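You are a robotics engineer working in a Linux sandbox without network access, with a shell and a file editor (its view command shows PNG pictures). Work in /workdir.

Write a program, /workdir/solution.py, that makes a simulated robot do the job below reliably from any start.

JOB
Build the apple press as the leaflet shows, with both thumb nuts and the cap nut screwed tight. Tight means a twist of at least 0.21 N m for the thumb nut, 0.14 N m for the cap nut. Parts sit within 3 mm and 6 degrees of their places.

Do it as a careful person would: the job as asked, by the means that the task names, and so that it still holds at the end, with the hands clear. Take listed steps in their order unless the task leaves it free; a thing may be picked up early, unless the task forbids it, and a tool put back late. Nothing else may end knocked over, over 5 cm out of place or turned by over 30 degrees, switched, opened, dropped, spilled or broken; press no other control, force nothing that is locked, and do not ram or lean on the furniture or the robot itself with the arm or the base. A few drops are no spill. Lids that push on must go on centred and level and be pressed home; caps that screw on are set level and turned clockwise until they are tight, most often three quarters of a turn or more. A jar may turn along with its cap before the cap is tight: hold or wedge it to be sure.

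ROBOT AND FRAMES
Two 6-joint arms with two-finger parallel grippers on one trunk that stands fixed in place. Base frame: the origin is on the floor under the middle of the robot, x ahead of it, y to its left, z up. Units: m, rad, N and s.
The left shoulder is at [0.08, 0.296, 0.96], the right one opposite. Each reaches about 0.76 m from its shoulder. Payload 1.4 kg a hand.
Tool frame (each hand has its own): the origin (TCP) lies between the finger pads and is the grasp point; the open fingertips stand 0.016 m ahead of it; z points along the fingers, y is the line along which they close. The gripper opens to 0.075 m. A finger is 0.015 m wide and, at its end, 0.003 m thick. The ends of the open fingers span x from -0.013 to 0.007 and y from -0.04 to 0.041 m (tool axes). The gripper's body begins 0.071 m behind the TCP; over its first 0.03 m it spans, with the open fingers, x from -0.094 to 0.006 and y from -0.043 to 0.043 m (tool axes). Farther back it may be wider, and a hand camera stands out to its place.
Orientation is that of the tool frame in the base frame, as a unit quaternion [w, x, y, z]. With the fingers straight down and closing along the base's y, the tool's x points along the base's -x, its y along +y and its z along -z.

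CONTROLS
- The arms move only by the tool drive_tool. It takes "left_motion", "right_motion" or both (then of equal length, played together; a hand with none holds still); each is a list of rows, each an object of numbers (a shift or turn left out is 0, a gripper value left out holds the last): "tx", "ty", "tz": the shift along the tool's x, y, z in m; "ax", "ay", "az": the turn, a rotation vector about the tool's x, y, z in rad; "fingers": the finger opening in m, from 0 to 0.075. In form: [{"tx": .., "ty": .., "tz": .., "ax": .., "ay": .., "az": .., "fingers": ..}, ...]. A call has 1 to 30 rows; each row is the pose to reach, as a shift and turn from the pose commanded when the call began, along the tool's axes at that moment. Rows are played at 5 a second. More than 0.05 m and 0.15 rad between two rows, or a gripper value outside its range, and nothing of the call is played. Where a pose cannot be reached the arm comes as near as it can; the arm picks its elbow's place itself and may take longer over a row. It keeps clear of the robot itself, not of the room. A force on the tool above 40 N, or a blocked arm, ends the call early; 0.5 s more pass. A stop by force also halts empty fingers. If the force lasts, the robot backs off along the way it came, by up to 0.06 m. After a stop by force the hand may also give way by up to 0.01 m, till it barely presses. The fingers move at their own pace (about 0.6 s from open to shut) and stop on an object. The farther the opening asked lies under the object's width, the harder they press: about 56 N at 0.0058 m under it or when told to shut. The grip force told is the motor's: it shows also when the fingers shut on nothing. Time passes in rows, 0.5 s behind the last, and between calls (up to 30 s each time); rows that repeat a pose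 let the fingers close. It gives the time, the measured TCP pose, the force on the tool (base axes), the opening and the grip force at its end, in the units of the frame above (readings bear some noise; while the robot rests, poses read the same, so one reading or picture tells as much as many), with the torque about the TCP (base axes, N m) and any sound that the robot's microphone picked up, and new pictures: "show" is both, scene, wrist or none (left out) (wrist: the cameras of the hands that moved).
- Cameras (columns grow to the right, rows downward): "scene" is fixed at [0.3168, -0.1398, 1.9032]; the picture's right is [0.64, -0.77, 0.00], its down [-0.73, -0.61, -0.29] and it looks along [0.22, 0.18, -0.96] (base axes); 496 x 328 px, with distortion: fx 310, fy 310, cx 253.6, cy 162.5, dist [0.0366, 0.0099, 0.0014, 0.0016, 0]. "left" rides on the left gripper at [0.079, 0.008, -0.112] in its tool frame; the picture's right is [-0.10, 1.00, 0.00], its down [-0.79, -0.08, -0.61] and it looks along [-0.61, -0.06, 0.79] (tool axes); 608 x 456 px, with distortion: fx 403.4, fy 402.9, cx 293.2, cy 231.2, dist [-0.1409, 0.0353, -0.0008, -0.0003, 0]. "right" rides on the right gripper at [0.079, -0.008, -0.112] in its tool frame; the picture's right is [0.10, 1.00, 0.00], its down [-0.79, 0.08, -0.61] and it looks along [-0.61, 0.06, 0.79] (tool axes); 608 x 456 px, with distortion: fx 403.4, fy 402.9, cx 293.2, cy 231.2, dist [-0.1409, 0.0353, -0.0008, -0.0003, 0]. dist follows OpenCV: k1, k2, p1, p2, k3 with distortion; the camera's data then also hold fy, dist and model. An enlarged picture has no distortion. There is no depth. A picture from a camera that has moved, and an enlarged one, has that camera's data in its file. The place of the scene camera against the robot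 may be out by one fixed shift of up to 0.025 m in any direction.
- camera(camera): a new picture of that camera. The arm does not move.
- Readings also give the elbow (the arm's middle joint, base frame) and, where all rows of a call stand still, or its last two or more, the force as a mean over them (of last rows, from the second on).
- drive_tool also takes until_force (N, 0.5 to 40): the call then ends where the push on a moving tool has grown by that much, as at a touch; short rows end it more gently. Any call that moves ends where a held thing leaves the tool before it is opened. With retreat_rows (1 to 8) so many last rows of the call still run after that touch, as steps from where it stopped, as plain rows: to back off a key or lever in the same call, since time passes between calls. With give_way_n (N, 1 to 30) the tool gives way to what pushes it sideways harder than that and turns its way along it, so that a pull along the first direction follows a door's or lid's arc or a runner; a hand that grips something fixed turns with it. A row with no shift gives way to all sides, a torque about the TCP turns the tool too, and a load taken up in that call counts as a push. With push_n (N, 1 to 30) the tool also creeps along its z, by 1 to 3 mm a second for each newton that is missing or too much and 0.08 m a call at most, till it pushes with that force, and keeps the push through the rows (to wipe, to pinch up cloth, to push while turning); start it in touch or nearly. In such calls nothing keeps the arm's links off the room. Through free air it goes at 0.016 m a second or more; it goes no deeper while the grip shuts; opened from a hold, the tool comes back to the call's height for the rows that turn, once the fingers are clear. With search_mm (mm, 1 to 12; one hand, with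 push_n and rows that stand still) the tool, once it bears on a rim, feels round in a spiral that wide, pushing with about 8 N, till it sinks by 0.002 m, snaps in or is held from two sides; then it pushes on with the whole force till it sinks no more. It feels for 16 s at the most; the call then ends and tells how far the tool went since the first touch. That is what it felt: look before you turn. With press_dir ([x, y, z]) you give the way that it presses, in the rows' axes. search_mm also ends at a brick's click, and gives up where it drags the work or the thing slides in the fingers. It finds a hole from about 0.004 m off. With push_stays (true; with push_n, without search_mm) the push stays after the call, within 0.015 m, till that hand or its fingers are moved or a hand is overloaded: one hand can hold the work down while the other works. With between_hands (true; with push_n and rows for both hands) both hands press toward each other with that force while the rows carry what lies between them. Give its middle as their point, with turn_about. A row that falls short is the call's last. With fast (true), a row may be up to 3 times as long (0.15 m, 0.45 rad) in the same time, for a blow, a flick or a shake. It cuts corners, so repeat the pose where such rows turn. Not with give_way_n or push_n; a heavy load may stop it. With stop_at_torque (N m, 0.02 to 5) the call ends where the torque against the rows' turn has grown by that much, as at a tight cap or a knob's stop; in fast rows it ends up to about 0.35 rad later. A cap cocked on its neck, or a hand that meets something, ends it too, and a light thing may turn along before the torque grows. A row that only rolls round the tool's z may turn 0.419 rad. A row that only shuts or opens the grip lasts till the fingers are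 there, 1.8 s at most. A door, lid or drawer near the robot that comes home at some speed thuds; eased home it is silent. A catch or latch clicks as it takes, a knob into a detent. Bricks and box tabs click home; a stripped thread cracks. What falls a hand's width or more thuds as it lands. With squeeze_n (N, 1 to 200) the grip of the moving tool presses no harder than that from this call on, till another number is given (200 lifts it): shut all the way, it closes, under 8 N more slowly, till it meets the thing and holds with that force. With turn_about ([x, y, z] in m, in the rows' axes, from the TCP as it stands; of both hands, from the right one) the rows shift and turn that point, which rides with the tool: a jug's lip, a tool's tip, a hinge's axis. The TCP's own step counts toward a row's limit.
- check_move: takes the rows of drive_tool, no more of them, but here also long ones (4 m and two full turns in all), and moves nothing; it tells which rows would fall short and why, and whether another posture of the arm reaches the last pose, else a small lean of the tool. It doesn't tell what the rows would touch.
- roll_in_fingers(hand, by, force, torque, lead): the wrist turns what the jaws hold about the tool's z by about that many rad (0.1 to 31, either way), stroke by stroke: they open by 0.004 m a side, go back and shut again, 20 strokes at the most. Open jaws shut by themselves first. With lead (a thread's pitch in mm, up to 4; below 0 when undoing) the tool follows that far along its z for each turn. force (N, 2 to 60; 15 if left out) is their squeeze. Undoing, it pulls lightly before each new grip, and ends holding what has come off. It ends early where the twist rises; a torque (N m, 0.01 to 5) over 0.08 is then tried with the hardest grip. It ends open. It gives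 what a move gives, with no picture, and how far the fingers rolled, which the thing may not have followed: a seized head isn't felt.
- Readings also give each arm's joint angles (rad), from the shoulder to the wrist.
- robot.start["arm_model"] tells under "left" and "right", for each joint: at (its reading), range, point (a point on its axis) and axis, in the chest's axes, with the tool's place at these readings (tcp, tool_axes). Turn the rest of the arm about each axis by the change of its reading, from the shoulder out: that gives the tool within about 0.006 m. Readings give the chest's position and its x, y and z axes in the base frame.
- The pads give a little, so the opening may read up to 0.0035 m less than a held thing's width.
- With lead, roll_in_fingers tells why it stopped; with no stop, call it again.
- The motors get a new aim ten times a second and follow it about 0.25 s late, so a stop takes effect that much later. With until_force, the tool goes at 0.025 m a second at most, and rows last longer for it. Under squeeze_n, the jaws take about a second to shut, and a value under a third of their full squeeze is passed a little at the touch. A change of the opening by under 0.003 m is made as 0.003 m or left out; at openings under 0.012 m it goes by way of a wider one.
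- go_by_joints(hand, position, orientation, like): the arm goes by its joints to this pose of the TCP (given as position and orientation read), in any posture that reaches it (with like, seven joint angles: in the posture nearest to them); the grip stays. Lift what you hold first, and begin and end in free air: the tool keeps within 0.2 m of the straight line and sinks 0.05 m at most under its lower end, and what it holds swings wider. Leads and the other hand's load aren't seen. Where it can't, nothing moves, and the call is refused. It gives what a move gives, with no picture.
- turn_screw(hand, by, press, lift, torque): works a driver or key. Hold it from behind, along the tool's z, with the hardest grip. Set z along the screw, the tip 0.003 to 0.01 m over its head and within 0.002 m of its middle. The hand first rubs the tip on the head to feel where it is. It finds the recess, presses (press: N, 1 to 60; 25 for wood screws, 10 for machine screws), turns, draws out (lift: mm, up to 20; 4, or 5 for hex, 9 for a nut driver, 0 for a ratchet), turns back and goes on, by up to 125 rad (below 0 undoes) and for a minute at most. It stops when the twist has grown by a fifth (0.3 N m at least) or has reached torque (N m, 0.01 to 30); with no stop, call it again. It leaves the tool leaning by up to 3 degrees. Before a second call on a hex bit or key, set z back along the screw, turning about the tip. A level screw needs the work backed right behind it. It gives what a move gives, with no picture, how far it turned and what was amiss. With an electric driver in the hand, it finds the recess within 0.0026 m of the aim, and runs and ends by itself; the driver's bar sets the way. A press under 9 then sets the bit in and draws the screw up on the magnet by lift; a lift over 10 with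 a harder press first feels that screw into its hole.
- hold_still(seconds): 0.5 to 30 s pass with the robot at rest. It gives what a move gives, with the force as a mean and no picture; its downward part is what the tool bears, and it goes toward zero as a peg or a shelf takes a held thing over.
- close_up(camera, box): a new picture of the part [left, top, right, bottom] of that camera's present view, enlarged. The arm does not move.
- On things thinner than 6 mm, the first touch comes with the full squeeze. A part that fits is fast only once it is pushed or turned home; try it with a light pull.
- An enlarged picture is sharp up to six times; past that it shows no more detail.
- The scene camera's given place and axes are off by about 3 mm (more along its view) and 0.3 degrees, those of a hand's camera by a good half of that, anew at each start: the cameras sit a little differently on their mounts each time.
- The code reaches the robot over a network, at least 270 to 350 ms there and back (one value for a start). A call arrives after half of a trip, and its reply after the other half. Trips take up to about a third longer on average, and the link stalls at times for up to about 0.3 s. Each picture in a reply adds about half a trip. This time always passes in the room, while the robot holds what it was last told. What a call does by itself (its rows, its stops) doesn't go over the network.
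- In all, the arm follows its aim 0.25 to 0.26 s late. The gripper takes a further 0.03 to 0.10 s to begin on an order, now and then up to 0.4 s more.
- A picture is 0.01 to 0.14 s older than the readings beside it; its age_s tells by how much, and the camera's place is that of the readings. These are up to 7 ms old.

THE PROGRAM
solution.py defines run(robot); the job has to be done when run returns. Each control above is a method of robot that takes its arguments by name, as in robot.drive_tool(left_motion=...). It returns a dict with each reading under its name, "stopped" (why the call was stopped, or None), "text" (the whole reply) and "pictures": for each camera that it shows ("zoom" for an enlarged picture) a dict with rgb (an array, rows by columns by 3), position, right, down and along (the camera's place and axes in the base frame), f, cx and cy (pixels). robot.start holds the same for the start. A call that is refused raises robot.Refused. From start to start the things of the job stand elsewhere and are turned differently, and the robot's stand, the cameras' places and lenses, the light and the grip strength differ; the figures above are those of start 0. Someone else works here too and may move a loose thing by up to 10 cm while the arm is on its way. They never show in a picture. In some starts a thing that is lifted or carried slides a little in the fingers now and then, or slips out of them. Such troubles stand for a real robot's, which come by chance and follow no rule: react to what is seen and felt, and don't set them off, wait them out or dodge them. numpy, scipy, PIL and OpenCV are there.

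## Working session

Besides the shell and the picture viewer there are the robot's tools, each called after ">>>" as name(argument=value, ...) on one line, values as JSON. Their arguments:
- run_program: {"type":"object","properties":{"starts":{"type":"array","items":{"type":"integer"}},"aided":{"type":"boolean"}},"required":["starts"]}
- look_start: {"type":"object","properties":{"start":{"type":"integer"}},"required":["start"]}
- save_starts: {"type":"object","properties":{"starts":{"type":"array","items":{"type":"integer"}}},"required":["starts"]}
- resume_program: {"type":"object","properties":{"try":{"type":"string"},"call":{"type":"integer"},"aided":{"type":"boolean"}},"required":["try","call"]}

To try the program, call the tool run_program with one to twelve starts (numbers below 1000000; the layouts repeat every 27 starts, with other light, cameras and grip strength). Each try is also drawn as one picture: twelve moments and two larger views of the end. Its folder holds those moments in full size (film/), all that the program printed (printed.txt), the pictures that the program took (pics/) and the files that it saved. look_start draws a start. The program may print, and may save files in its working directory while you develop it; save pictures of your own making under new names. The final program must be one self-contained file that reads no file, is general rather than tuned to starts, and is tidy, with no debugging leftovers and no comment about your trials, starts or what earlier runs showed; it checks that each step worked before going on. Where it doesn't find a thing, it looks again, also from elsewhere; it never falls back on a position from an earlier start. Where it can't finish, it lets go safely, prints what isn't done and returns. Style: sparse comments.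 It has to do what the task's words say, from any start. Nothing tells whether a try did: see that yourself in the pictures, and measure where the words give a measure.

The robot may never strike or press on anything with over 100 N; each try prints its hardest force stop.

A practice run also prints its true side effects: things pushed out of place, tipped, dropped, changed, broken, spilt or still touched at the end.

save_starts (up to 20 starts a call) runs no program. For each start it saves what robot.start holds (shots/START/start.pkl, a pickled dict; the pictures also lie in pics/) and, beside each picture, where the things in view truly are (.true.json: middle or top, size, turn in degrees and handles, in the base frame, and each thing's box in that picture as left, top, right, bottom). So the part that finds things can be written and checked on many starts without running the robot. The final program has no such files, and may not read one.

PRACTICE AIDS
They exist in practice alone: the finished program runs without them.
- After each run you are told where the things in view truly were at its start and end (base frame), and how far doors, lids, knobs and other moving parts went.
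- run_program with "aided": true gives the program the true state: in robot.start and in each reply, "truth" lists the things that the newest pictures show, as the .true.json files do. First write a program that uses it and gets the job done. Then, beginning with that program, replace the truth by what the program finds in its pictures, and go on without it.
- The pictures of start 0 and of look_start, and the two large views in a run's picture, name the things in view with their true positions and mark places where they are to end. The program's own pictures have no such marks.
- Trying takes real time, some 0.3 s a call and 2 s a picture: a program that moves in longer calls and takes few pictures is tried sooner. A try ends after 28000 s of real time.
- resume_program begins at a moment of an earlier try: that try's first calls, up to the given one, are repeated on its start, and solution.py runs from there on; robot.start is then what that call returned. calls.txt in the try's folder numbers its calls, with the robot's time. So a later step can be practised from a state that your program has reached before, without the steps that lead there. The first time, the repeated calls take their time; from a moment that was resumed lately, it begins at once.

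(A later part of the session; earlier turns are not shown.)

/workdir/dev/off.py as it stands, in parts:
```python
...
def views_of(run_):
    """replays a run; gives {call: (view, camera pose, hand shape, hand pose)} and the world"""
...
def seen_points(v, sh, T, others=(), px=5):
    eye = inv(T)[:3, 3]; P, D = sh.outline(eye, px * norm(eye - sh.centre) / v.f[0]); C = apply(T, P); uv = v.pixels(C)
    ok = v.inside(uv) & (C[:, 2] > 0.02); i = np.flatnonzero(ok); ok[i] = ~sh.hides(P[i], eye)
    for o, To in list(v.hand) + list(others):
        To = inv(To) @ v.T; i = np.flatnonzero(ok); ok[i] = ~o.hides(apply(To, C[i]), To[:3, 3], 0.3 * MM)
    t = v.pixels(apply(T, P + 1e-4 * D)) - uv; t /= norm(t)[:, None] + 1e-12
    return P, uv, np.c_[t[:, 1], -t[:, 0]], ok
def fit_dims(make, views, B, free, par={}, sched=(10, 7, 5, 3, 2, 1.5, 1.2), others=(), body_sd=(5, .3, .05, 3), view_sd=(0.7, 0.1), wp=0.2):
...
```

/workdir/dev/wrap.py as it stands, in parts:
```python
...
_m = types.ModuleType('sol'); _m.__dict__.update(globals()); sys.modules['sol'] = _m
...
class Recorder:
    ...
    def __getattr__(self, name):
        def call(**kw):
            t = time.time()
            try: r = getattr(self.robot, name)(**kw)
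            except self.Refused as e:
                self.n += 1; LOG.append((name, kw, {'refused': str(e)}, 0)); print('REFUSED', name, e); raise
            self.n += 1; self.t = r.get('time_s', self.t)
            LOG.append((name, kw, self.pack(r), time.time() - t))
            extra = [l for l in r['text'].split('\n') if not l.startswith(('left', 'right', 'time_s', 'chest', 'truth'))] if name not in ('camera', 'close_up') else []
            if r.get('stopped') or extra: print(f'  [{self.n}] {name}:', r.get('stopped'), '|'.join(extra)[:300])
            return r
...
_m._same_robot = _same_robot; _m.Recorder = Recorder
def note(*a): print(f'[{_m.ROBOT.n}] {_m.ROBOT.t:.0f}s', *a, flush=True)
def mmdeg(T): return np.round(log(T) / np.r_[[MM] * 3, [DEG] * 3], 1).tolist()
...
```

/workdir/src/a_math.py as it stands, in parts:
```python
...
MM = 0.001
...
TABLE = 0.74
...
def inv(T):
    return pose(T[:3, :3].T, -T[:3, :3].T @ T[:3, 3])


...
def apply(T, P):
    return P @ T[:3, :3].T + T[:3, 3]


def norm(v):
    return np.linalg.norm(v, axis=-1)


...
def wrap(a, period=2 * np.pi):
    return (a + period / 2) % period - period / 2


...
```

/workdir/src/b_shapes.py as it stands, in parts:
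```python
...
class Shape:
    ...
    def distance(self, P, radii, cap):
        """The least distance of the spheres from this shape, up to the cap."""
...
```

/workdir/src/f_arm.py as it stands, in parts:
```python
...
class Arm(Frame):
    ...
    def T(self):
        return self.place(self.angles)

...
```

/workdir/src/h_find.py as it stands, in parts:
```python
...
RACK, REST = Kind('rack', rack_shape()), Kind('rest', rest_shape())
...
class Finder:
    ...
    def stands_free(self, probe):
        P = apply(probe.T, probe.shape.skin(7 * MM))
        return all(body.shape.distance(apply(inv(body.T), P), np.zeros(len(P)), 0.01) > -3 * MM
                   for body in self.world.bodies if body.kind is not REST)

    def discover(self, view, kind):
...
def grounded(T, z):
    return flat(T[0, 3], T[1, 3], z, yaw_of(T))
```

>>> run_program(starts=[8,16,3,20])

```text
start 8: the program ran to its end; ended at 62 s after 33 calls; force stops 0; side effects: none; picture: runs/017_start8/film.png
truly, at the start (base frame, m): press stand middle [0.655, -0.052, 0.846], turned -77.0 degrees; socket ring middle [0.664, -0.299, 0.75], turned -78.0 degrees; oak stave middle [0.444, 0.287, 0.805], turned -77.0 degrees; oak stave middle [0.512, 0.303, 0.805], turned -77.0 degrees; oak stave middle [0.455, 0.239, 0.805], turned -77.0 degrees; oak stave middle [0.523, 0.254, 0.805], turned -77.0 degrees; oak stave middle [0.534, 0.205, 0.805], turned -77.0 degrees; oak stave middle [0.466, 0.19, 0.805], turned -77.0 degrees; oak stave middle [0.477, 0.141, 0.805], turned -77.0 degrees; oak stave middle [0.545, 0.157, 0.805], turned -77.0 degrees; basket hoop middle [0.684, -0.493, 0.753], turned -70.0 degrees; pressing plate middle [0.409, -0.227, 0.774], turned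 -94.0 degrees; press beam middle [0.696, 0.256, 0.808], turned -113.0 degrees; hand wheel middle [0.438, -0.39, 0.747], turned -70.0 degrees; thumb nut middle [0.45, -0.124, 0.748], turned -120.0 degrees; thumb nut middle [0.524, -0.251, 0.748], turned -107.0 degrees
truly, at the end (base frame, m): press stand middle [0.655, -0.052, 0.846], turned -77.0 degrees; socket ring middle [0.664, -0.299, 0.75], turned -78.0 degrees; oak stave middle [0.444, 0.287, 0.805], turned -77.0 degrees; oak stave middle [0.512, 0.303, 0.805], turned -77.0 degrees; oak stave middle [0.455, 0.239, 0.805], turned -77.0 degrees; oak stave middle [0.523, 0.254, 0.805], turned -77.0 degrees; oak stave middle [0.534, 0.205, 0.805], turned -77.0 degrees; oak stave middle [0.466, 0.19, 0.805], turned -77.0 degrees; oak stave middle [0.477, 0.141, 0.805], turned -77.0 degrees; oak stave middle [0.545, 0.157, 0.805], turned -77.0 degrees; basket hoop middle [0.684, -0.493, 0.753], turned -70.0 degrees; pressing plate middle [0.409, -0.227, 0.774], turned -94.0 degrees; press beam middle [0.696, 0.256, 0.808], turned -113.0 degrees; hand wheel middle [0.438, -0.39, 0.747], turned -70.0 degrees; thumb nut middle [0.45, -0.124, 0.748], turned -120.0 degrees; thumb nut middle [0.524, -0.251, 0.748], turned -107.0 degrees
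0.678 -0.516]
[24] 49s   proposal hoop 0.15 [ 0.662 -0.482]
[25] 49s   check hoop q=0.80 s=3.2 share=0.98 0.04
[25] 49s   see right f1039 hoop: n=534 q=0.80 s=3.2 ok [0.0, 0.0, 1.7, -0.2, -0.1, -0.0] 0.14s
[25] 49s   proposal plate 0.13 [ 0.498 -0.264]
[25] 49s   proposal plate 0.11 [ 0.674 -0.494]
[25] 49s   proposal plate 0.1 [ 0.644 -0.31 ]
[25] 49s   proposal thumb nut 0.57 [ 0.526 -0.252]
[25] 49s   proposal thumb nut 0.23 [ 0.527 -0.393]
[25] 49s   proposal thumb nut 0.18 [ 0.541 -0.383]
[26] 49s   check thumb nut q=0.78 s=0.3 share=1.00 1.18
[26] 49s   see right f1618 thumb nut: n=184 q=0.78 s=0.3 ok [0.0, -0.0, -0.1, -0.0, -0.0, -0.0] 0.16s
[26] 49s   proposal thumb nut 0.23 [ 0.527 -0.393]
[26] 49s   proposal thumb nut 0.18 [ 0.541 -0.383]
[26] 49s   proposal thumb nut 0.15 [ 0.666 -0.178]
[27] 49s   check thumb nut q=0.33 s=0.7 share=1.00 -0.01
[27] 49s   proposal cap nut 0.26 [ 0.542 -0.388]
[27] 49s   proposal cap nut 0.15 [ 0.532 -0.396]
[27] 49s   proposal cap nut 0.15 [ 0.667 -0.178]
[28] 49s   check cap nut q=0.69 s=0.7 share=1.00 -0.03
[28] 49s   see right f1596 cap nut: n=207 q=0.69 s=0.7 ok [0.0, 0.0, -0.3, -0.0, -0.0, -0.0] 0.08s
[30] 58s   see right f403 stand: n=231 q=0.77 s=1.2 ok [-0.2, -0.9, -0.6, -0.1, 0.0, 0.0] 0.03s
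[30] 58s   see right f403 ring: n=288 q=0.72 s=1.3 ok [-0.0, 0.2, -0.5, 0.0, 0.0, -0.0] 0.03s
[30] 58s   proposal wheel 0.2 [ 0.442 -0.39 ]
[30] 58s   proposal wheel 0.15 [ 0.434 -0.216]
[30] 58s   proposal wheel 0.15 [ 0.41 -0.23]
[31] 58s   check wheel q=0.74 s=0.7 share=0.84 0.01
[31] 58s   see right f1109 wheel: n=501 q=0.74 s=0.7 ok [-0.0, 0.0, -0.3, 0.0, -0.0, 1.6] 0.10s
[31] 58s   proposal plate 0.35 [ 0.412 -0.228]
[31] 58s   proposal plate 0.15 [ 0.432 -0.378]
[31] 58s   proposal plate 0.13 [ 0.428 -0.15 ]
[32] 58s   check plate q=0.72 s=2.5 share=0.76 0.54
[32] 58s   see right f1226 plate: n=326 q=0.72 s=2.5 ok [0.0, -0.0, 1.1, 0.0, 0.0, 0.0] 0.13s
[32] 58s   proposal thumb nut 0.61 [ 0.452 -0.124]
[32] 58s   proposal thumb nut 0.29 [ 0.438 -0.138]
[32] 58s   proposal thumb nut 0.23 [ 0.508 -0.262]
[33] 58s   check thumb nut q=0.79 s=0.4 share=1.00 0.79
[33] 58s   see right f1631 thumb nut: n=164 q=0.79 s=0.3 ok [0.0, -0.0, 0.1, 0.0, 0.0, 0.0] 0.11s
stand [ 0.658 -0.052] -77; rack [0.497 0.224] -77; beam [0.701 0.257] -114; ring [ 0.667 -0.3  ] 12; hoop [ 0.685 -0.494] 20; thumb nut [ 0.526 -0.252] 0; cap nut [ 0.542 -0.388] 0; wheel [ 0.441 -0.391] 21; plate [ 0.411 -0.227] 0; thumb nut [ 0.453 -0.124] 0;

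start 16: the program ran to its end; ended at 70 s after 36 calls; force stops 0; side effects: none; picture: runs/017_start16/film.png
truly, at the start (base frame, m): press stand middle [0.563, -0.041, 0.846], turned -81.0 degrees; socket ring middle [0.655, -0.299, 0.75], turned -82.0 degrees; oak stave middle [0.471, 0.349, 0.805], turned -98.0 degrees; oak stave middle [0.541, 0.34, 0.805], turned -98.0 degrees; oak stave middle [0.465, 0.299, 0.805], turned -98.0 degrees; oak stave middle [0.534, 0.29, 0.805], turned -98.0 degrees; oak stave middle [0.527, 0.241, 0.805], turned -98.0 degrees; oak stave middle [0.458, 0.25, 0.805], turned -98.0 degrees; oak stave middle [0.451, 0.2, 0.805], turned -98.0 degrees; oak stave middle [0.521, 0.191, 0.805], turned -98.0 degrees; basket hoop middle [0.742, -0.474, 0.753], turned -97.0 degrees; pressing plate middle [0.438, -0.25, 0.774], turned -84.0 degrees; press beam middle [0.646, 0.254, 0.808], turned -93.0 degrees; hand wheel middle [0.438, -0.393, 0.747], turned -74.0 degrees; thumb nut middle [0.536, -0.238, 0.748], turned -93.0 degrees; thumb nut middle [0.528, -0.285, 0.748], turned -98.0 degrees
truly, at the end (base frame, m): press stand middle [0.563, -0.041, 0.846], turned -81.0 degrees; socket ring middle [0.655, -0.299, 0.75], turned -82.0 degrees; oak stave middle [0.471, 0.349, 0.805], turned -98.0 degrees; oak stave middle [0.541, 0.34, 0.805], turned -98.0 degrees; oak stave middle [0.465, 0.299, 0.805], turned -98.0 degrees; oak stave middle [0.534, 0.29, 0.805], turned -98.0 degrees; oak stave middle [0.527, 0.241, 0.805], turned -98.0 degrees; oak stave middle [0.458, 0.25, 0.805], turned -98.0 degrees; oak stave middle [0.451, 0.2, 0.805], turned -98.0 degrees; oak stave middle [0.521, 0.191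, 0.805], turned -98.0 degrees; basket hoop middle [0.742, -0.474, 0.753], turned -97.0 degrees; pressing plate middle [0.438, -0.25, 0.774], turned -84.0 degrees; press beam middle [0.646, 0.254, 0.808], turned -93.0 degrees; hand wheel middle [0.438, -0.393, 0.747], turned -74.0 degrees; thumb nut middle [0.536, -0.238, 0.748], turned -93.0 degrees; thumb nut middle [0.528, -0.285, 0.748], turned -98.0 degrees
ut 0.2 [ 0.552 -0.395]
[25] 50s   proposal thumb nut 0.17 [ 0.674 -0.486]
[26] 50s   check thumb nut q=0.76 s=0.5 share=1.00 0.97
[26] 50s   see right f1661 thumb nut: n=185 q=0.76 s=0.5 ok [-0.0, -0.0, 0.2, -0.0, -0.0, -0.0] 0.17s
[26] 50s   proposal cap nut 0.2 [ 0.551 -0.4  ]
[26] 50s   proposal cap nut 0.14 [ 0.529 -0.254]
[26] 50s   proposal cap nut 0.13 [ 0.674 -0.49 ]
[27] 50s   check cap nut q=0.71 s=0.6 share=1.00 -0.07
[27] 50s   see right f1578 cap nut: n=187 q=0.71 s=0.6 ok [-0.0, -0.0, -0.3, 0.0, 0.0, 0.0] 0.17s
[29] 59s   see right f403 stand: n=433 q=0.79 s=1.0 ok [0.3, -0.6, -0.6, -0.1, -0.0, 0.0] 0.02s
[29] 59s   see right f403 ring: n=296 q=0.76 s=2.7 ok [0.1, 0.5, -1.0, 0.1, 0.0, -0.0] 0.02s
[29] 59s   proposal wheel 0.19 [ 0.438 -0.4  ]
[29] 59s   proposal wheel 0.17 [ 0.438 -0.26 ]
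[29] 59s   proposal wheel 0.16 [ 0.468 -0.25 ]
[30] 59s   check wheel q=0.76 s=0.5 share=0.81 -0.05
[30] 59s   see right f1124 wheel: n=487 q=0.74 s=0.8 ok [-0.0, -0.0, 0.1, -0.0, -0.0, -1.8] 0.15s
[30] 59s   proposal hoop 0.16 [ 0.74  -0.484]
[30] 59s   proposal hoop 0.11 [ 0.44  -0.272]
[30] 59s   proposal hoop 0.1 [ 0.738 -0.502]
[30] 59s   proposal plate 0.4 [ 0.438 -0.256]
[30] 59s   proposal plate 0.15 [ 0.428 -0.384]
[30] 59s   proposal plate 0.12 [ 0.738 -0.49 ]
[31] 59s   check plate q=0.73 s=2.1 share=0.99 0.5
[31] 59s   see right f1056 plate: n=394 q=0.73 s=2.1 ok [-0.0, -0.0, 0.8, -0.0, -0.1, -0.0] 0.13s
[33] 64s   see right f403 stand: n=191 q=0.81 s=2.3 ok [-0.5, -1.5, -1.0, -0.2, 0.0, -0.0] 0.03s
[33] 64s   see right f403 ring: n=186 q=0.73 s=2.5 ok [-0.5, -0.0, -0.7, 0.1, 0.0, -0.1] 0.02s
[33] 64s   proposal hoop 0.12 [ 0.442 -0.398]
[33] 64s   proposal hoop 0.1 [ 0.272 -0.08 ]
[33] 64s   proposal hoop 0.09 [ 0.272 -0.062]
[35] 69s   see right f403 stand: n=0 q=0.00 s=0.0 BAD [0.0, 0.0, 0.0, 0.0, 0.0, 0.0] 0.01s
[35] 69s   see right f403 ring: n=407 q=0.79 s=2.0 ok [0.8, -0.8, -0.3, -0.1, -0.0, -0.0] 0.03s
[35] 69s   proposal hoop 0.37 [ 0.742 -0.482]
[35] 69s   proposal hoop 0.16 [ 0.728 -0.496]
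[35] 69s   proposal hoop 0.15 [ 0.714 -0.478]
[36] 69s   check hoop q=0.83 s=3.9 share=1.00 -0.06
[36] 69s   see right f1289 hoop: n=342 q=0.83 s=3.9 ok [-0.0, -0.0, 2.0, -0.2, -0.1, 0.0] 0.09s
stand [ 0.566 -0.047] -81; rack [0.496 0.217] -98; beam [0.655 0.248] -93; ring [ 0.656 -0.306] 7; thumb nut [ 0.537 -0.244] 0; thumb nut [ 0.529 -0.291] 0; cap nut [ 0.549 -0.399] 0; wheel [ 0.437 -0.399] 14; plate [ 0.439 -0.256] 0; hoop [ 0.74  -0.483] 37;

start 3: the program ran to its end; ended at 62 s after 33 calls; force stops 0; side effects: none; picture: runs/017_start3/film.png
truly, at the start (base frame, m): press stand middle [0.612, 0.012, 0.846], turned -94.0 degrees; socket ring middle [0.707, -0.209, 0.75], turned -93.0 degrees; oak stave middle [0.428, 0.347, 0.805], turned -91.0 degrees; oak stave middle [0.498, 0.346, 0.805], turned -91.0 degrees; oak stave middle [0.427, 0.297, 0.805], turned -91.0 degrees; oak stave middle [0.497, 0.296, 0.805], turned -91.0 degrees; oak stave middle [0.496, 0.246, 0.805], turned -91.0 degrees; oak stave middle [0.426, 0.247, 0.805], turned -91.0 degrees; oak stave middle [0.425, 0.197, 0.805], turned -91.0 degrees; oak stave middle [0.495, 0.196, 0.805], turned -91.0 degrees; basket hoop middle [0.715, -0.399, 0.753], turned -78.0 degrees; pressing plate middle [0.42, -0.14, 0.774], turned -97.0 degrees; press beam middle [0.612, 0.325, 0.808], turned -92.0 degrees; hand wheel middle [0.438, -0.34, 0.747], turned -70.0 degrees; thumb nut middle [0.568, -0.198, 0.748], turned -73.0 degrees; thumb nut middle [0.553, -0.286, 0.748], turned -76.0 degrees
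truly, at the end (base frame, m): press stand middle [0.612, 0.012, 0.846], turned -94.0 degrees; socket ring middle [0.707, -0.209, 0.75], turned -93.0 degrees; oak stave middle [0.428, 0.347, 0.805], turned -91.0 degrees; oak stave middle [0.498, 0.346, 0.805], turned -91.0 degrees; oak stave middle [0.427, 0.297, 0.805], turned -91.0 degrees; oak stave middle [0.497, 0.296, 0.805], turned -91.0 degrees; oak stave middle [0.496, 0.246, 0.805], turned -91.0 degrees; oak stave middle [0.426, 0.247, 0.805], turned -91.0 degrees; oak stave middle [0.425, 0.197, 0.805], turned -91.0 degrees; oak stave middle [0.495, 0.196, 0.805], turned -91.0 degrees; basket hoop middle [0.715, -0.399, 0.753], turned -78.0 degrees; pressing plate middle [0.42, -0.14, 0.774], turned -97.0 degrees; press beam middle [0.612, 0.325, 0.808], turned -92.0 degrees; hand wheel middle [0.438, -0.34, 0.747], turned -70.0 degrees; thumb nut middle [0.568, -0.198, 0.748], turned -73.0 degrees; thumb nut middle [0.553, -0.286, 0.748], turned -76.0 degrees
p 0.18 [ 0.704 -0.418]
[24] 48s   proposal hoop 0.17 [ 0.686 -0.406]
[25] 48s   check hoop q=0.83 s=3.1 share=0.84 -0.08
[25] 48s   see right f1113 hoop: n=508 q=0.83 s=3.0 ok [-0.0, 0.0, 1.5, -0.0, -0.1, -0.0] 0.15s
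[25] 48s   proposal plate 0.13 [ 0.544 -0.216]
[25] 48s   proposal plate 0.11 [ 0.708 -0.404]
[25] 48s   proposal plate 0.11 [ 0.666 -0.228]
[25] 48s   proposal thumb nut 0.58 [ 0.568 -0.197]
[25] 48s   proposal thumb nut 0.51 [ 0.552 -0.286]
[25] 48s   proposal thumb nut 0.26 [ 0.554 -0.212]
[26] 48s   check thumb nut q=0.80 s=0.3 share=1.00 1.06
[26] 48s   see right f1620 thumb nut: n=166 q=0.80 s=0.3 ok [-0.0, 0.0, 0.1, 0.0, 0.0, 0.0] 0.09s
[26] 48s   proposal thumb nut 0.51 [ 0.552 -0.286]
[26] 48s   proposal thumb nut 0.21 [ 0.539 -0.296]
[26] 48s   proposal thumb nut 0.2 [ 0.554 -0.212]
[27] 48s   check thumb nut q=0.80 s=0.2 share=1.00 0.97
[27] 48s   see right f1658 thumb nut: n=179 q=0.80 s=0.1 ok [-0.0, 0.0, -0.0, -0.0, -0.0, -0.0] 0.08s
[27] 48s   proposal cap nut 0.17 [ 0.542 -0.297]
[27] 48s   proposal cap nut 0.15 [ 0.557 -0.21 ]
[27] 48s   proposal cap nut 0.1 [ 0.563 -0.117]
[28] 48s   check cap nut q=0.35 s=2.1 share=1.00 0.01
[30] 58s   see right f403 stand: n=324 q=0.81 s=1.5 ok [0.8, -0.9, -1.5, -0.1, -0.1, -0.0] 0.02s
[30] 58s   see right f403 ring: n=321 q=0.76 s=2.3 ok [0.3, 0.3, -0.9, 0.1, -0.0, -0.0] 0.02s
[30] 58s   proposal wheel 0.19 [ 0.44 -0.34]
[30] 58s   proposal wheel 0.17 [ 0.418 -0.138]
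[30] 58s   proposal wheel 0.16 [ 0.444 -0.11 ]
[31] 58s   check wheel q=0.74 s=0.6 share=0.80 -0.04
[31] 58s   see right f1165 wheel: n=516 q=0.75 s=0.7 ok [0.1, -0.0, -0.4, -0.0, -0.0, 0.2] 0.15s
[31] 58s   proposal plate 0.39 [ 0.42  -0.138]
[31] 58s   proposal plate 0.12 [ 0.43  -0.328]
[31] 58s   proposal plate 0.11 [ 0.446 -0.346]
[32] 58s   check plate q=0.73 s=2.4 share=0.96 0.41
[32] 58s   see right f1045 plate: n=344 q=0.73 s=2.4 ok [-0.0, 0.0, 1.0, 0.1, 0.0, 0.0] 0.13s
[32] 58s   proposal cap nut 0.2 [ 0.463 -0.242]
[32] 58s   proposal cap nut 0.19 [ 0.473 -0.232]
[32] 58s   proposal cap nut 0.16 [ 0.422 -0.369]
[33] 58s   check cap nut q=0.74 s=2.9 share=1.00 -0.04
[33] 58s   see right f1700 cap nut: n=196 q=0.74 s=0.7 ok [0.0, 0.0, -0.2, -0.0, 0.0, -0.0] 0.14s
stand [0.613 0.014] -95; rack [0.461 0.274] -91; beam [0.614 0.328] -92; ring [ 0.707 -0.208] 42; hoop [ 0.714 -0.399] 12; thumb nut [ 0.568 -0.198] 0; thumb nut [ 0.552 -0.286] 0; wheel [ 0.438 -0.34 ] 20; plate [ 0.419 -0.139] 0; cap nut [ 0.474 -0.233] 0;

start 20: the program ran to its end; ended at 69 s after 35 calls; force stops 0; side effects: none; picture: runs/017_start20/film.png
truly, at the start (base frame, m): press stand middle [0.653, -0.043, 0.846], turned -93.0 degrees; socket ring middle [0.68, -0.282, 0.75], turned -67.0 degrees; oak stave middle [0.446, 0.291, 0.805], turned -73.0 degrees; oak stave middle [0.513, 0.311, 0.805], turned -73.0 degrees; oak stave middle [0.461, 0.243, 0.805], turned -73.0 degrees; oak stave middle [0.528, 0.264, 0.805], turned -73.0 degrees; oak stave middle [0.542, 0.216, 0.805], turned -73.0 degrees; oak stave middle [0.475, 0.195, 0.805], turned -73.0 degrees; oak stave middle [0.49, 0.148, 0.805], turned -73.0 degrees; oak stave middle [0.557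, 0.168, 0.805], turned -73.0 degrees; basket hoop middle [0.661, -0.478, 0.753], turned -94.0 degrees; pressing plate middle [0.444, -0.165, 0.774], turned -82.0 degrees; press beam middle [0.681, 0.222, 0.808], turned -107.0 degrees; hand wheel middle [0.436, -0.394, 0.747], turned -72.0 degrees; thumb nut middle [0.544, -0.25, 0.748], turned -58.0 degrees; thumb nut middle [0.425, -0.279, 0.748], turned -88.0 degrees
truly, at the end (base frame, m): press stand middle [0.653, -0.043, 0.846], turned -93.0 degrees; socket ring middle [0.68, -0.282, 0.75], turned -67.0 degrees; oak stave middle [0.446, 0.291, 0.805], turned -73.0 degrees; oak stave middle [0.513, 0.311, 0.805], turned -73.0 degrees; oak stave middle [0.461, 0.243, 0.805], turned -73.0 degrees; oak stave middle [0.528, 0.264, 0.805], turned -73.0 degrees; oak stave middle [0.542, 0.216, 0.805], turned -73.0 degrees; oak stave middle [0.475, 0.195, 0.805], turned -73.0 degrees; oak stave middle [0.49, 0.148, 0.805], turned -73.0 degrees; oak stave middle [0.557, 0.168, 0.805], turned -73.0 degrees; basket hoop middle [0.661, -0.478, 0.753], turned -94.0 degrees; pressing plate middle [0.444, -0.165, 0.774], turned -82.0 degrees; press beam middle [0.681, 0.222, 0.808], turned -107.0 degrees; hand wheel middle [0.436, -0.394, 0.747], turned -72.0 degrees; thumb nut middle [0.544, -0.25, 0.748], turned -58.0 degrees; thumb nut middle [0.425, -0.279, 0.748], turned -88.0 degrees
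proposal wheel 0.15 [ 0.664 -0.486]
[27] 56s   proposal wheel 0.12 [ 0.656 -0.476]
[27] 56s   proposal wheel 0.12 [ 0.652 -0.488]
[27] 56s   proposal hoop 0.34 [ 0.662 -0.476]
[27] 56s   proposal hoop 0.19 [ 0.648 -0.494]
[27] 56s   proposal hoop 0.19 [ 0.634 -0.476]
[28] 56s   check hoop q=0.83 s=2.7 share=0.88 -0.04
[28] 56s   see right f957 hoop: n=471 q=0.83 s=2.7 ok [-0.0, 0.0, 1.5, -0.1, -0.1, 0.0] 0.13s
[28] 56s   proposal plate 0.17 [ 0.654 -0.478]
[28] 56s   proposal plate 0.12 [ 0.572 -0.19 ]
[28] 56s   proposal plate 0.12 [ 0.642 -0.286]
[28] 56s   proposal thumb nut 0.55 [ 0.544 -0.249]
[28] 56s   proposal thumb nut 0.25 [ 0.529 -0.261]
[28] 56s   proposal thumb nut 0.23 [ 0.527 -0.386]
[29] 56s   check thumb nut q=0.80 s=0.1 share=1.00 0.96
[29] 56s   see right f1631 thumb nut: n=178 q=0.80 s=0.1 ok [-0.0, -0.0, 0.0, 0.0, 0.0, 0.0] 0.12s
[29] 56s   proposal thumb nut 0.23 [ 0.527 -0.386]
[29] 56s   proposal thumb nut 0.22 [ 0.529 -0.261]
[29] 56s   proposal thumb nut 0.2 [ 0.542 -0.377]
[30] 56s   check thumb nut q=0.83 s=0.2 share=0.87 1.13
[30] 56s   see right f1633 thumb nut: n=151 q=0.82 s=0.3 ok [-0.0, 0.0, -0.1, 0.0, -0.0, 0.0] 0.11s
[30] 56s   proposal cap nut 0.22 [ 0.541 -0.382]
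[30] 56s   proposal cap nut 0.19 [ 0.529 -0.389]
[30] 56s   proposal cap nut 0.18 [ 0.533 -0.261]
[31] 56s   check cap nut q=0.74 s=0.8 share=1.00 -0.04
[31] 56s   see right f1598 cap nut: n=189 q=0.73 s=0.8 ok [-0.0, -0.0, -0.3, 0.0, -0.0, 0.0] 0.17s
[33] 66s   see right f403 stand: n=235 q=0.73 s=1.7 ok [-1.5, -0.4, 1.1, -0.0, 0.1, 0.1] 0.03s
[33] 66s   see right f403 ring: n=322 q=0.76 s=0.5 ok [0.1, 0.0, -0.2, 0.0, -0.0, -0.0] 0.03s
[33] 66s   proposal wheel 0.2 [ 0.436 -0.394]
[33] 66s   proposal wheel 0.19 [ 0.444 -0.164]
[33] 66s   proposal wheel 0.15 [ 0.476 -0.138]
[34] 66s   check wheel q=0.74 s=1.3 share=0.84 -0.04
[34] 66s   see right f1110 wheel: n=501 q=0.74 s=1.2 ok [-0.0, -0.0, 0.7, -0.0, 0.0, -0.0] 0.13s
[34] 66s   proposal plate 0.4 [ 0.444 -0.162]
[34] 66s   proposal plate 0.2 [ 0.43  -0.174]
[34] 66s   proposal plate 0.16 [ 0.426 -0.38 ]
[35] 66s   check plate q=0.72 s=2.2 share=1.00 0.45
[35] 66s   see right f1060 plate: n=357 q=0.72 s=2.2 ok [-0.0, -0.0, 0.9, 0.1, -0.0, 0.0] 0.10s
stand [ 0.654 -0.04 ] -93; rack [0.502 0.233] -73; beam [0.683 0.226] -107; ring [ 0.68  -0.281] 23; hoop [ 0.66  -0.477] -4; thumb nut [ 0.543 -0.249] 0; thumb nut [ 0.543 -0.249] 0; cap nut [ 0.54  -0.381] 0; wheel [ 0.435 -0.393] 19; plate [ 0.444 -0.163] 0;
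```

```bash
cd /workdir && cat > tmp/e4.py <<'E'
exec(open('/workdir/dev/off.py').read())
for r in ('017_start8','017_start16','017_start3','017_start20'):
    V,W=views_of(r); B={b.name:b for b in W.bodies}
    for name,make,free in (('hoop',hoop_shape,['out','inn','h']),('ring',ring_shape,['out','inn','h','wall','pw']),('plate',plate_shape,['R','h','stem','cr','top'])):
        body=B[name]; others=[(b.shape,b.T) for b in W.bodies if b is not body]
        ns=[n for n in V if V[n].f[0]>800 and V[n].camera.name=='right' and seen_points(V[n],body.shape,inv(V[n].T)@body.T,others)[3].sum()>280]
        print(r,name,ns,end=' ')
        fit_dims(make,[V[n] for n in ns],grounded(body.T,TABLE),free,others=others,sched=(2,1.5,1.2,1),view_sd=(0.3,0.05),body_sd=(3,.1,.02,2))
E
python tmp/e4.py
python - <<'E'
p='/workdir/src/h_find.py'; s=open(p).read()
s=s.replace("""        return all(body.shape.distance(apply(inv(body.T), P), np.zeros(len(P)), 0.01) > -3 * MM
                   for body in self.world.bodies if body.kind is not REST)""","""        return all(body.shape.distance(apply(inv(body.T), P), np.zeros(len(P)), 0.01) > -3 * MM
                   and norm(body.T[:3, 3] - probe.T[:3, 3]) > 0.018
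                   for body in self.world.bodies if body.kind is not REST)""")
open(p,'w').write(s)
p='/workdir/dev/wrap.py'; s=open(p).read()
s=s.replace("def note(*a): print(f'[{_m.ROBOT.n}] {_m.ROBOT.t:.0f}s', *a, flush=True)","""NOTES = sys.stdout if 'Fake' in sys.modules['__main__'].__dict__ or 'glob' in sys.modules['__main__'].__dict__ else open('notes.txt', 'w')
def note(*a): print(f'[{_m.ROBOT.n}] {_m.ROBOT.t:.0f}s', *a, flush=True, file=sys.stdout if NOTES.name != 'notes.txt' else NOTES)
def tell(*a): note(*a); print(f'[{_m.ROBOT.n}] {_m.ROBOT.t:.0f}s', *a, flush=True)""")
s=s.replace("print(f'  [{self.n}] {name}:', r.get('stopped'), '|'.join(extra)[:300])","note(f'  {name}:', r.get('stopped'), '|'.join(extra)[:300])")
open(p,'w').write(s)
E
```

```text
017_start8 hoop [25] out=64.12(0.16) inn=61.35(0.14) h=25.70(0.19) inl 0.81 body [0.3, -0.4, 0.0, 0.0, -0.0, 0.1]
017_start8 ring [24] out=67.50(0.14) inn=46.74(0.11) h=19.82(0.19) wall=2.70(0.10) pw=18.17(0.12) inl 0.82 body [-0.2, -0.1, -0.0, -0.0, -0.0, 0.0]
017_start8 plate [32] R=47.24(0.19) h=13.49(1.22) stem=13.11(0.10) cr=12.63(0.10) top=67.67(1.03) inl 0.83 body [0.2, 0.1, -0.0, 0.0, 0.0, 0.0]
017_start16 hoop [36] out=64.18(0.14) inn=61.31(0.13) h=25.62(0.15) inl 0.84 body [0.1, -0.3, 0.0, 0.0, -0.0, -0.0]
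017_start16 ring [24] out=67.54(0.14) inn=46.76(0.10) h=19.89(0.26) wall=2.69(0.10) pw=18.22(0.12) inl 0.83 body [-0.2, -0.3, -0.0, 0.0, -0.0, 0.0]
017_start16 plate [31] R=47.43(0.13) h=12.33(0.55) stem=13.19(0.12) cr=12.64(0.13) top=66.84(0.53) inl 0.81 body [0.6, 0.1, -0.0, 0.0, -0.0, 0.0]
017_start3 hoop [25] out=64.13(0.14) inn=61.37(0.13) h=25.80(0.23) inl 0.84 body [0.2, -0.3, 0.0, 0.0, -0.0, -0.0]
017_start3 ring [24] out=67.63(0.14) inn=46.76(0.12) h=19.69(0.23) wall=2.76(0.11) pw=18.22(0.13) inl 0.85 body [-0.1, -0.2, -0.0, 0.0, -0.0, 0.0]
017_start3 plate [32] R=47.37(0.12) h=12.56(0.51) stem=13.12(0.11) cr=12.62(0.13) top=67.07(0.48) inl 0.82 body [0.5, 0.6, -0.0, 0.0, 0.0, 0.0]
017_start20 hoop [28] out=64.14(0.15) inn=61.32(0.14) h=25.67(0.23) inl 0.85 body [0.8, -0.3, 0.0, 0.0, -0.0, 0.1]
017_start20 ring [27] out=67.54(0.14) inn=46.77(0.11) h=19.72(0.24) wall=2.74(0.11) pw=18.14(0.12) inl 0.83 body [0.2, -0.3, 0.0, -0.0, -0.0, 0.0]
017_start20 plate [35] R=47.45(0.12) h=12.33(0.46) stem=13.17(0.12) cr=12.67(0.14) top=66.89(0.46) inl 0.81 body [0.7, 0.6, -0.0, 0.0, -0.0, 0.0]
```

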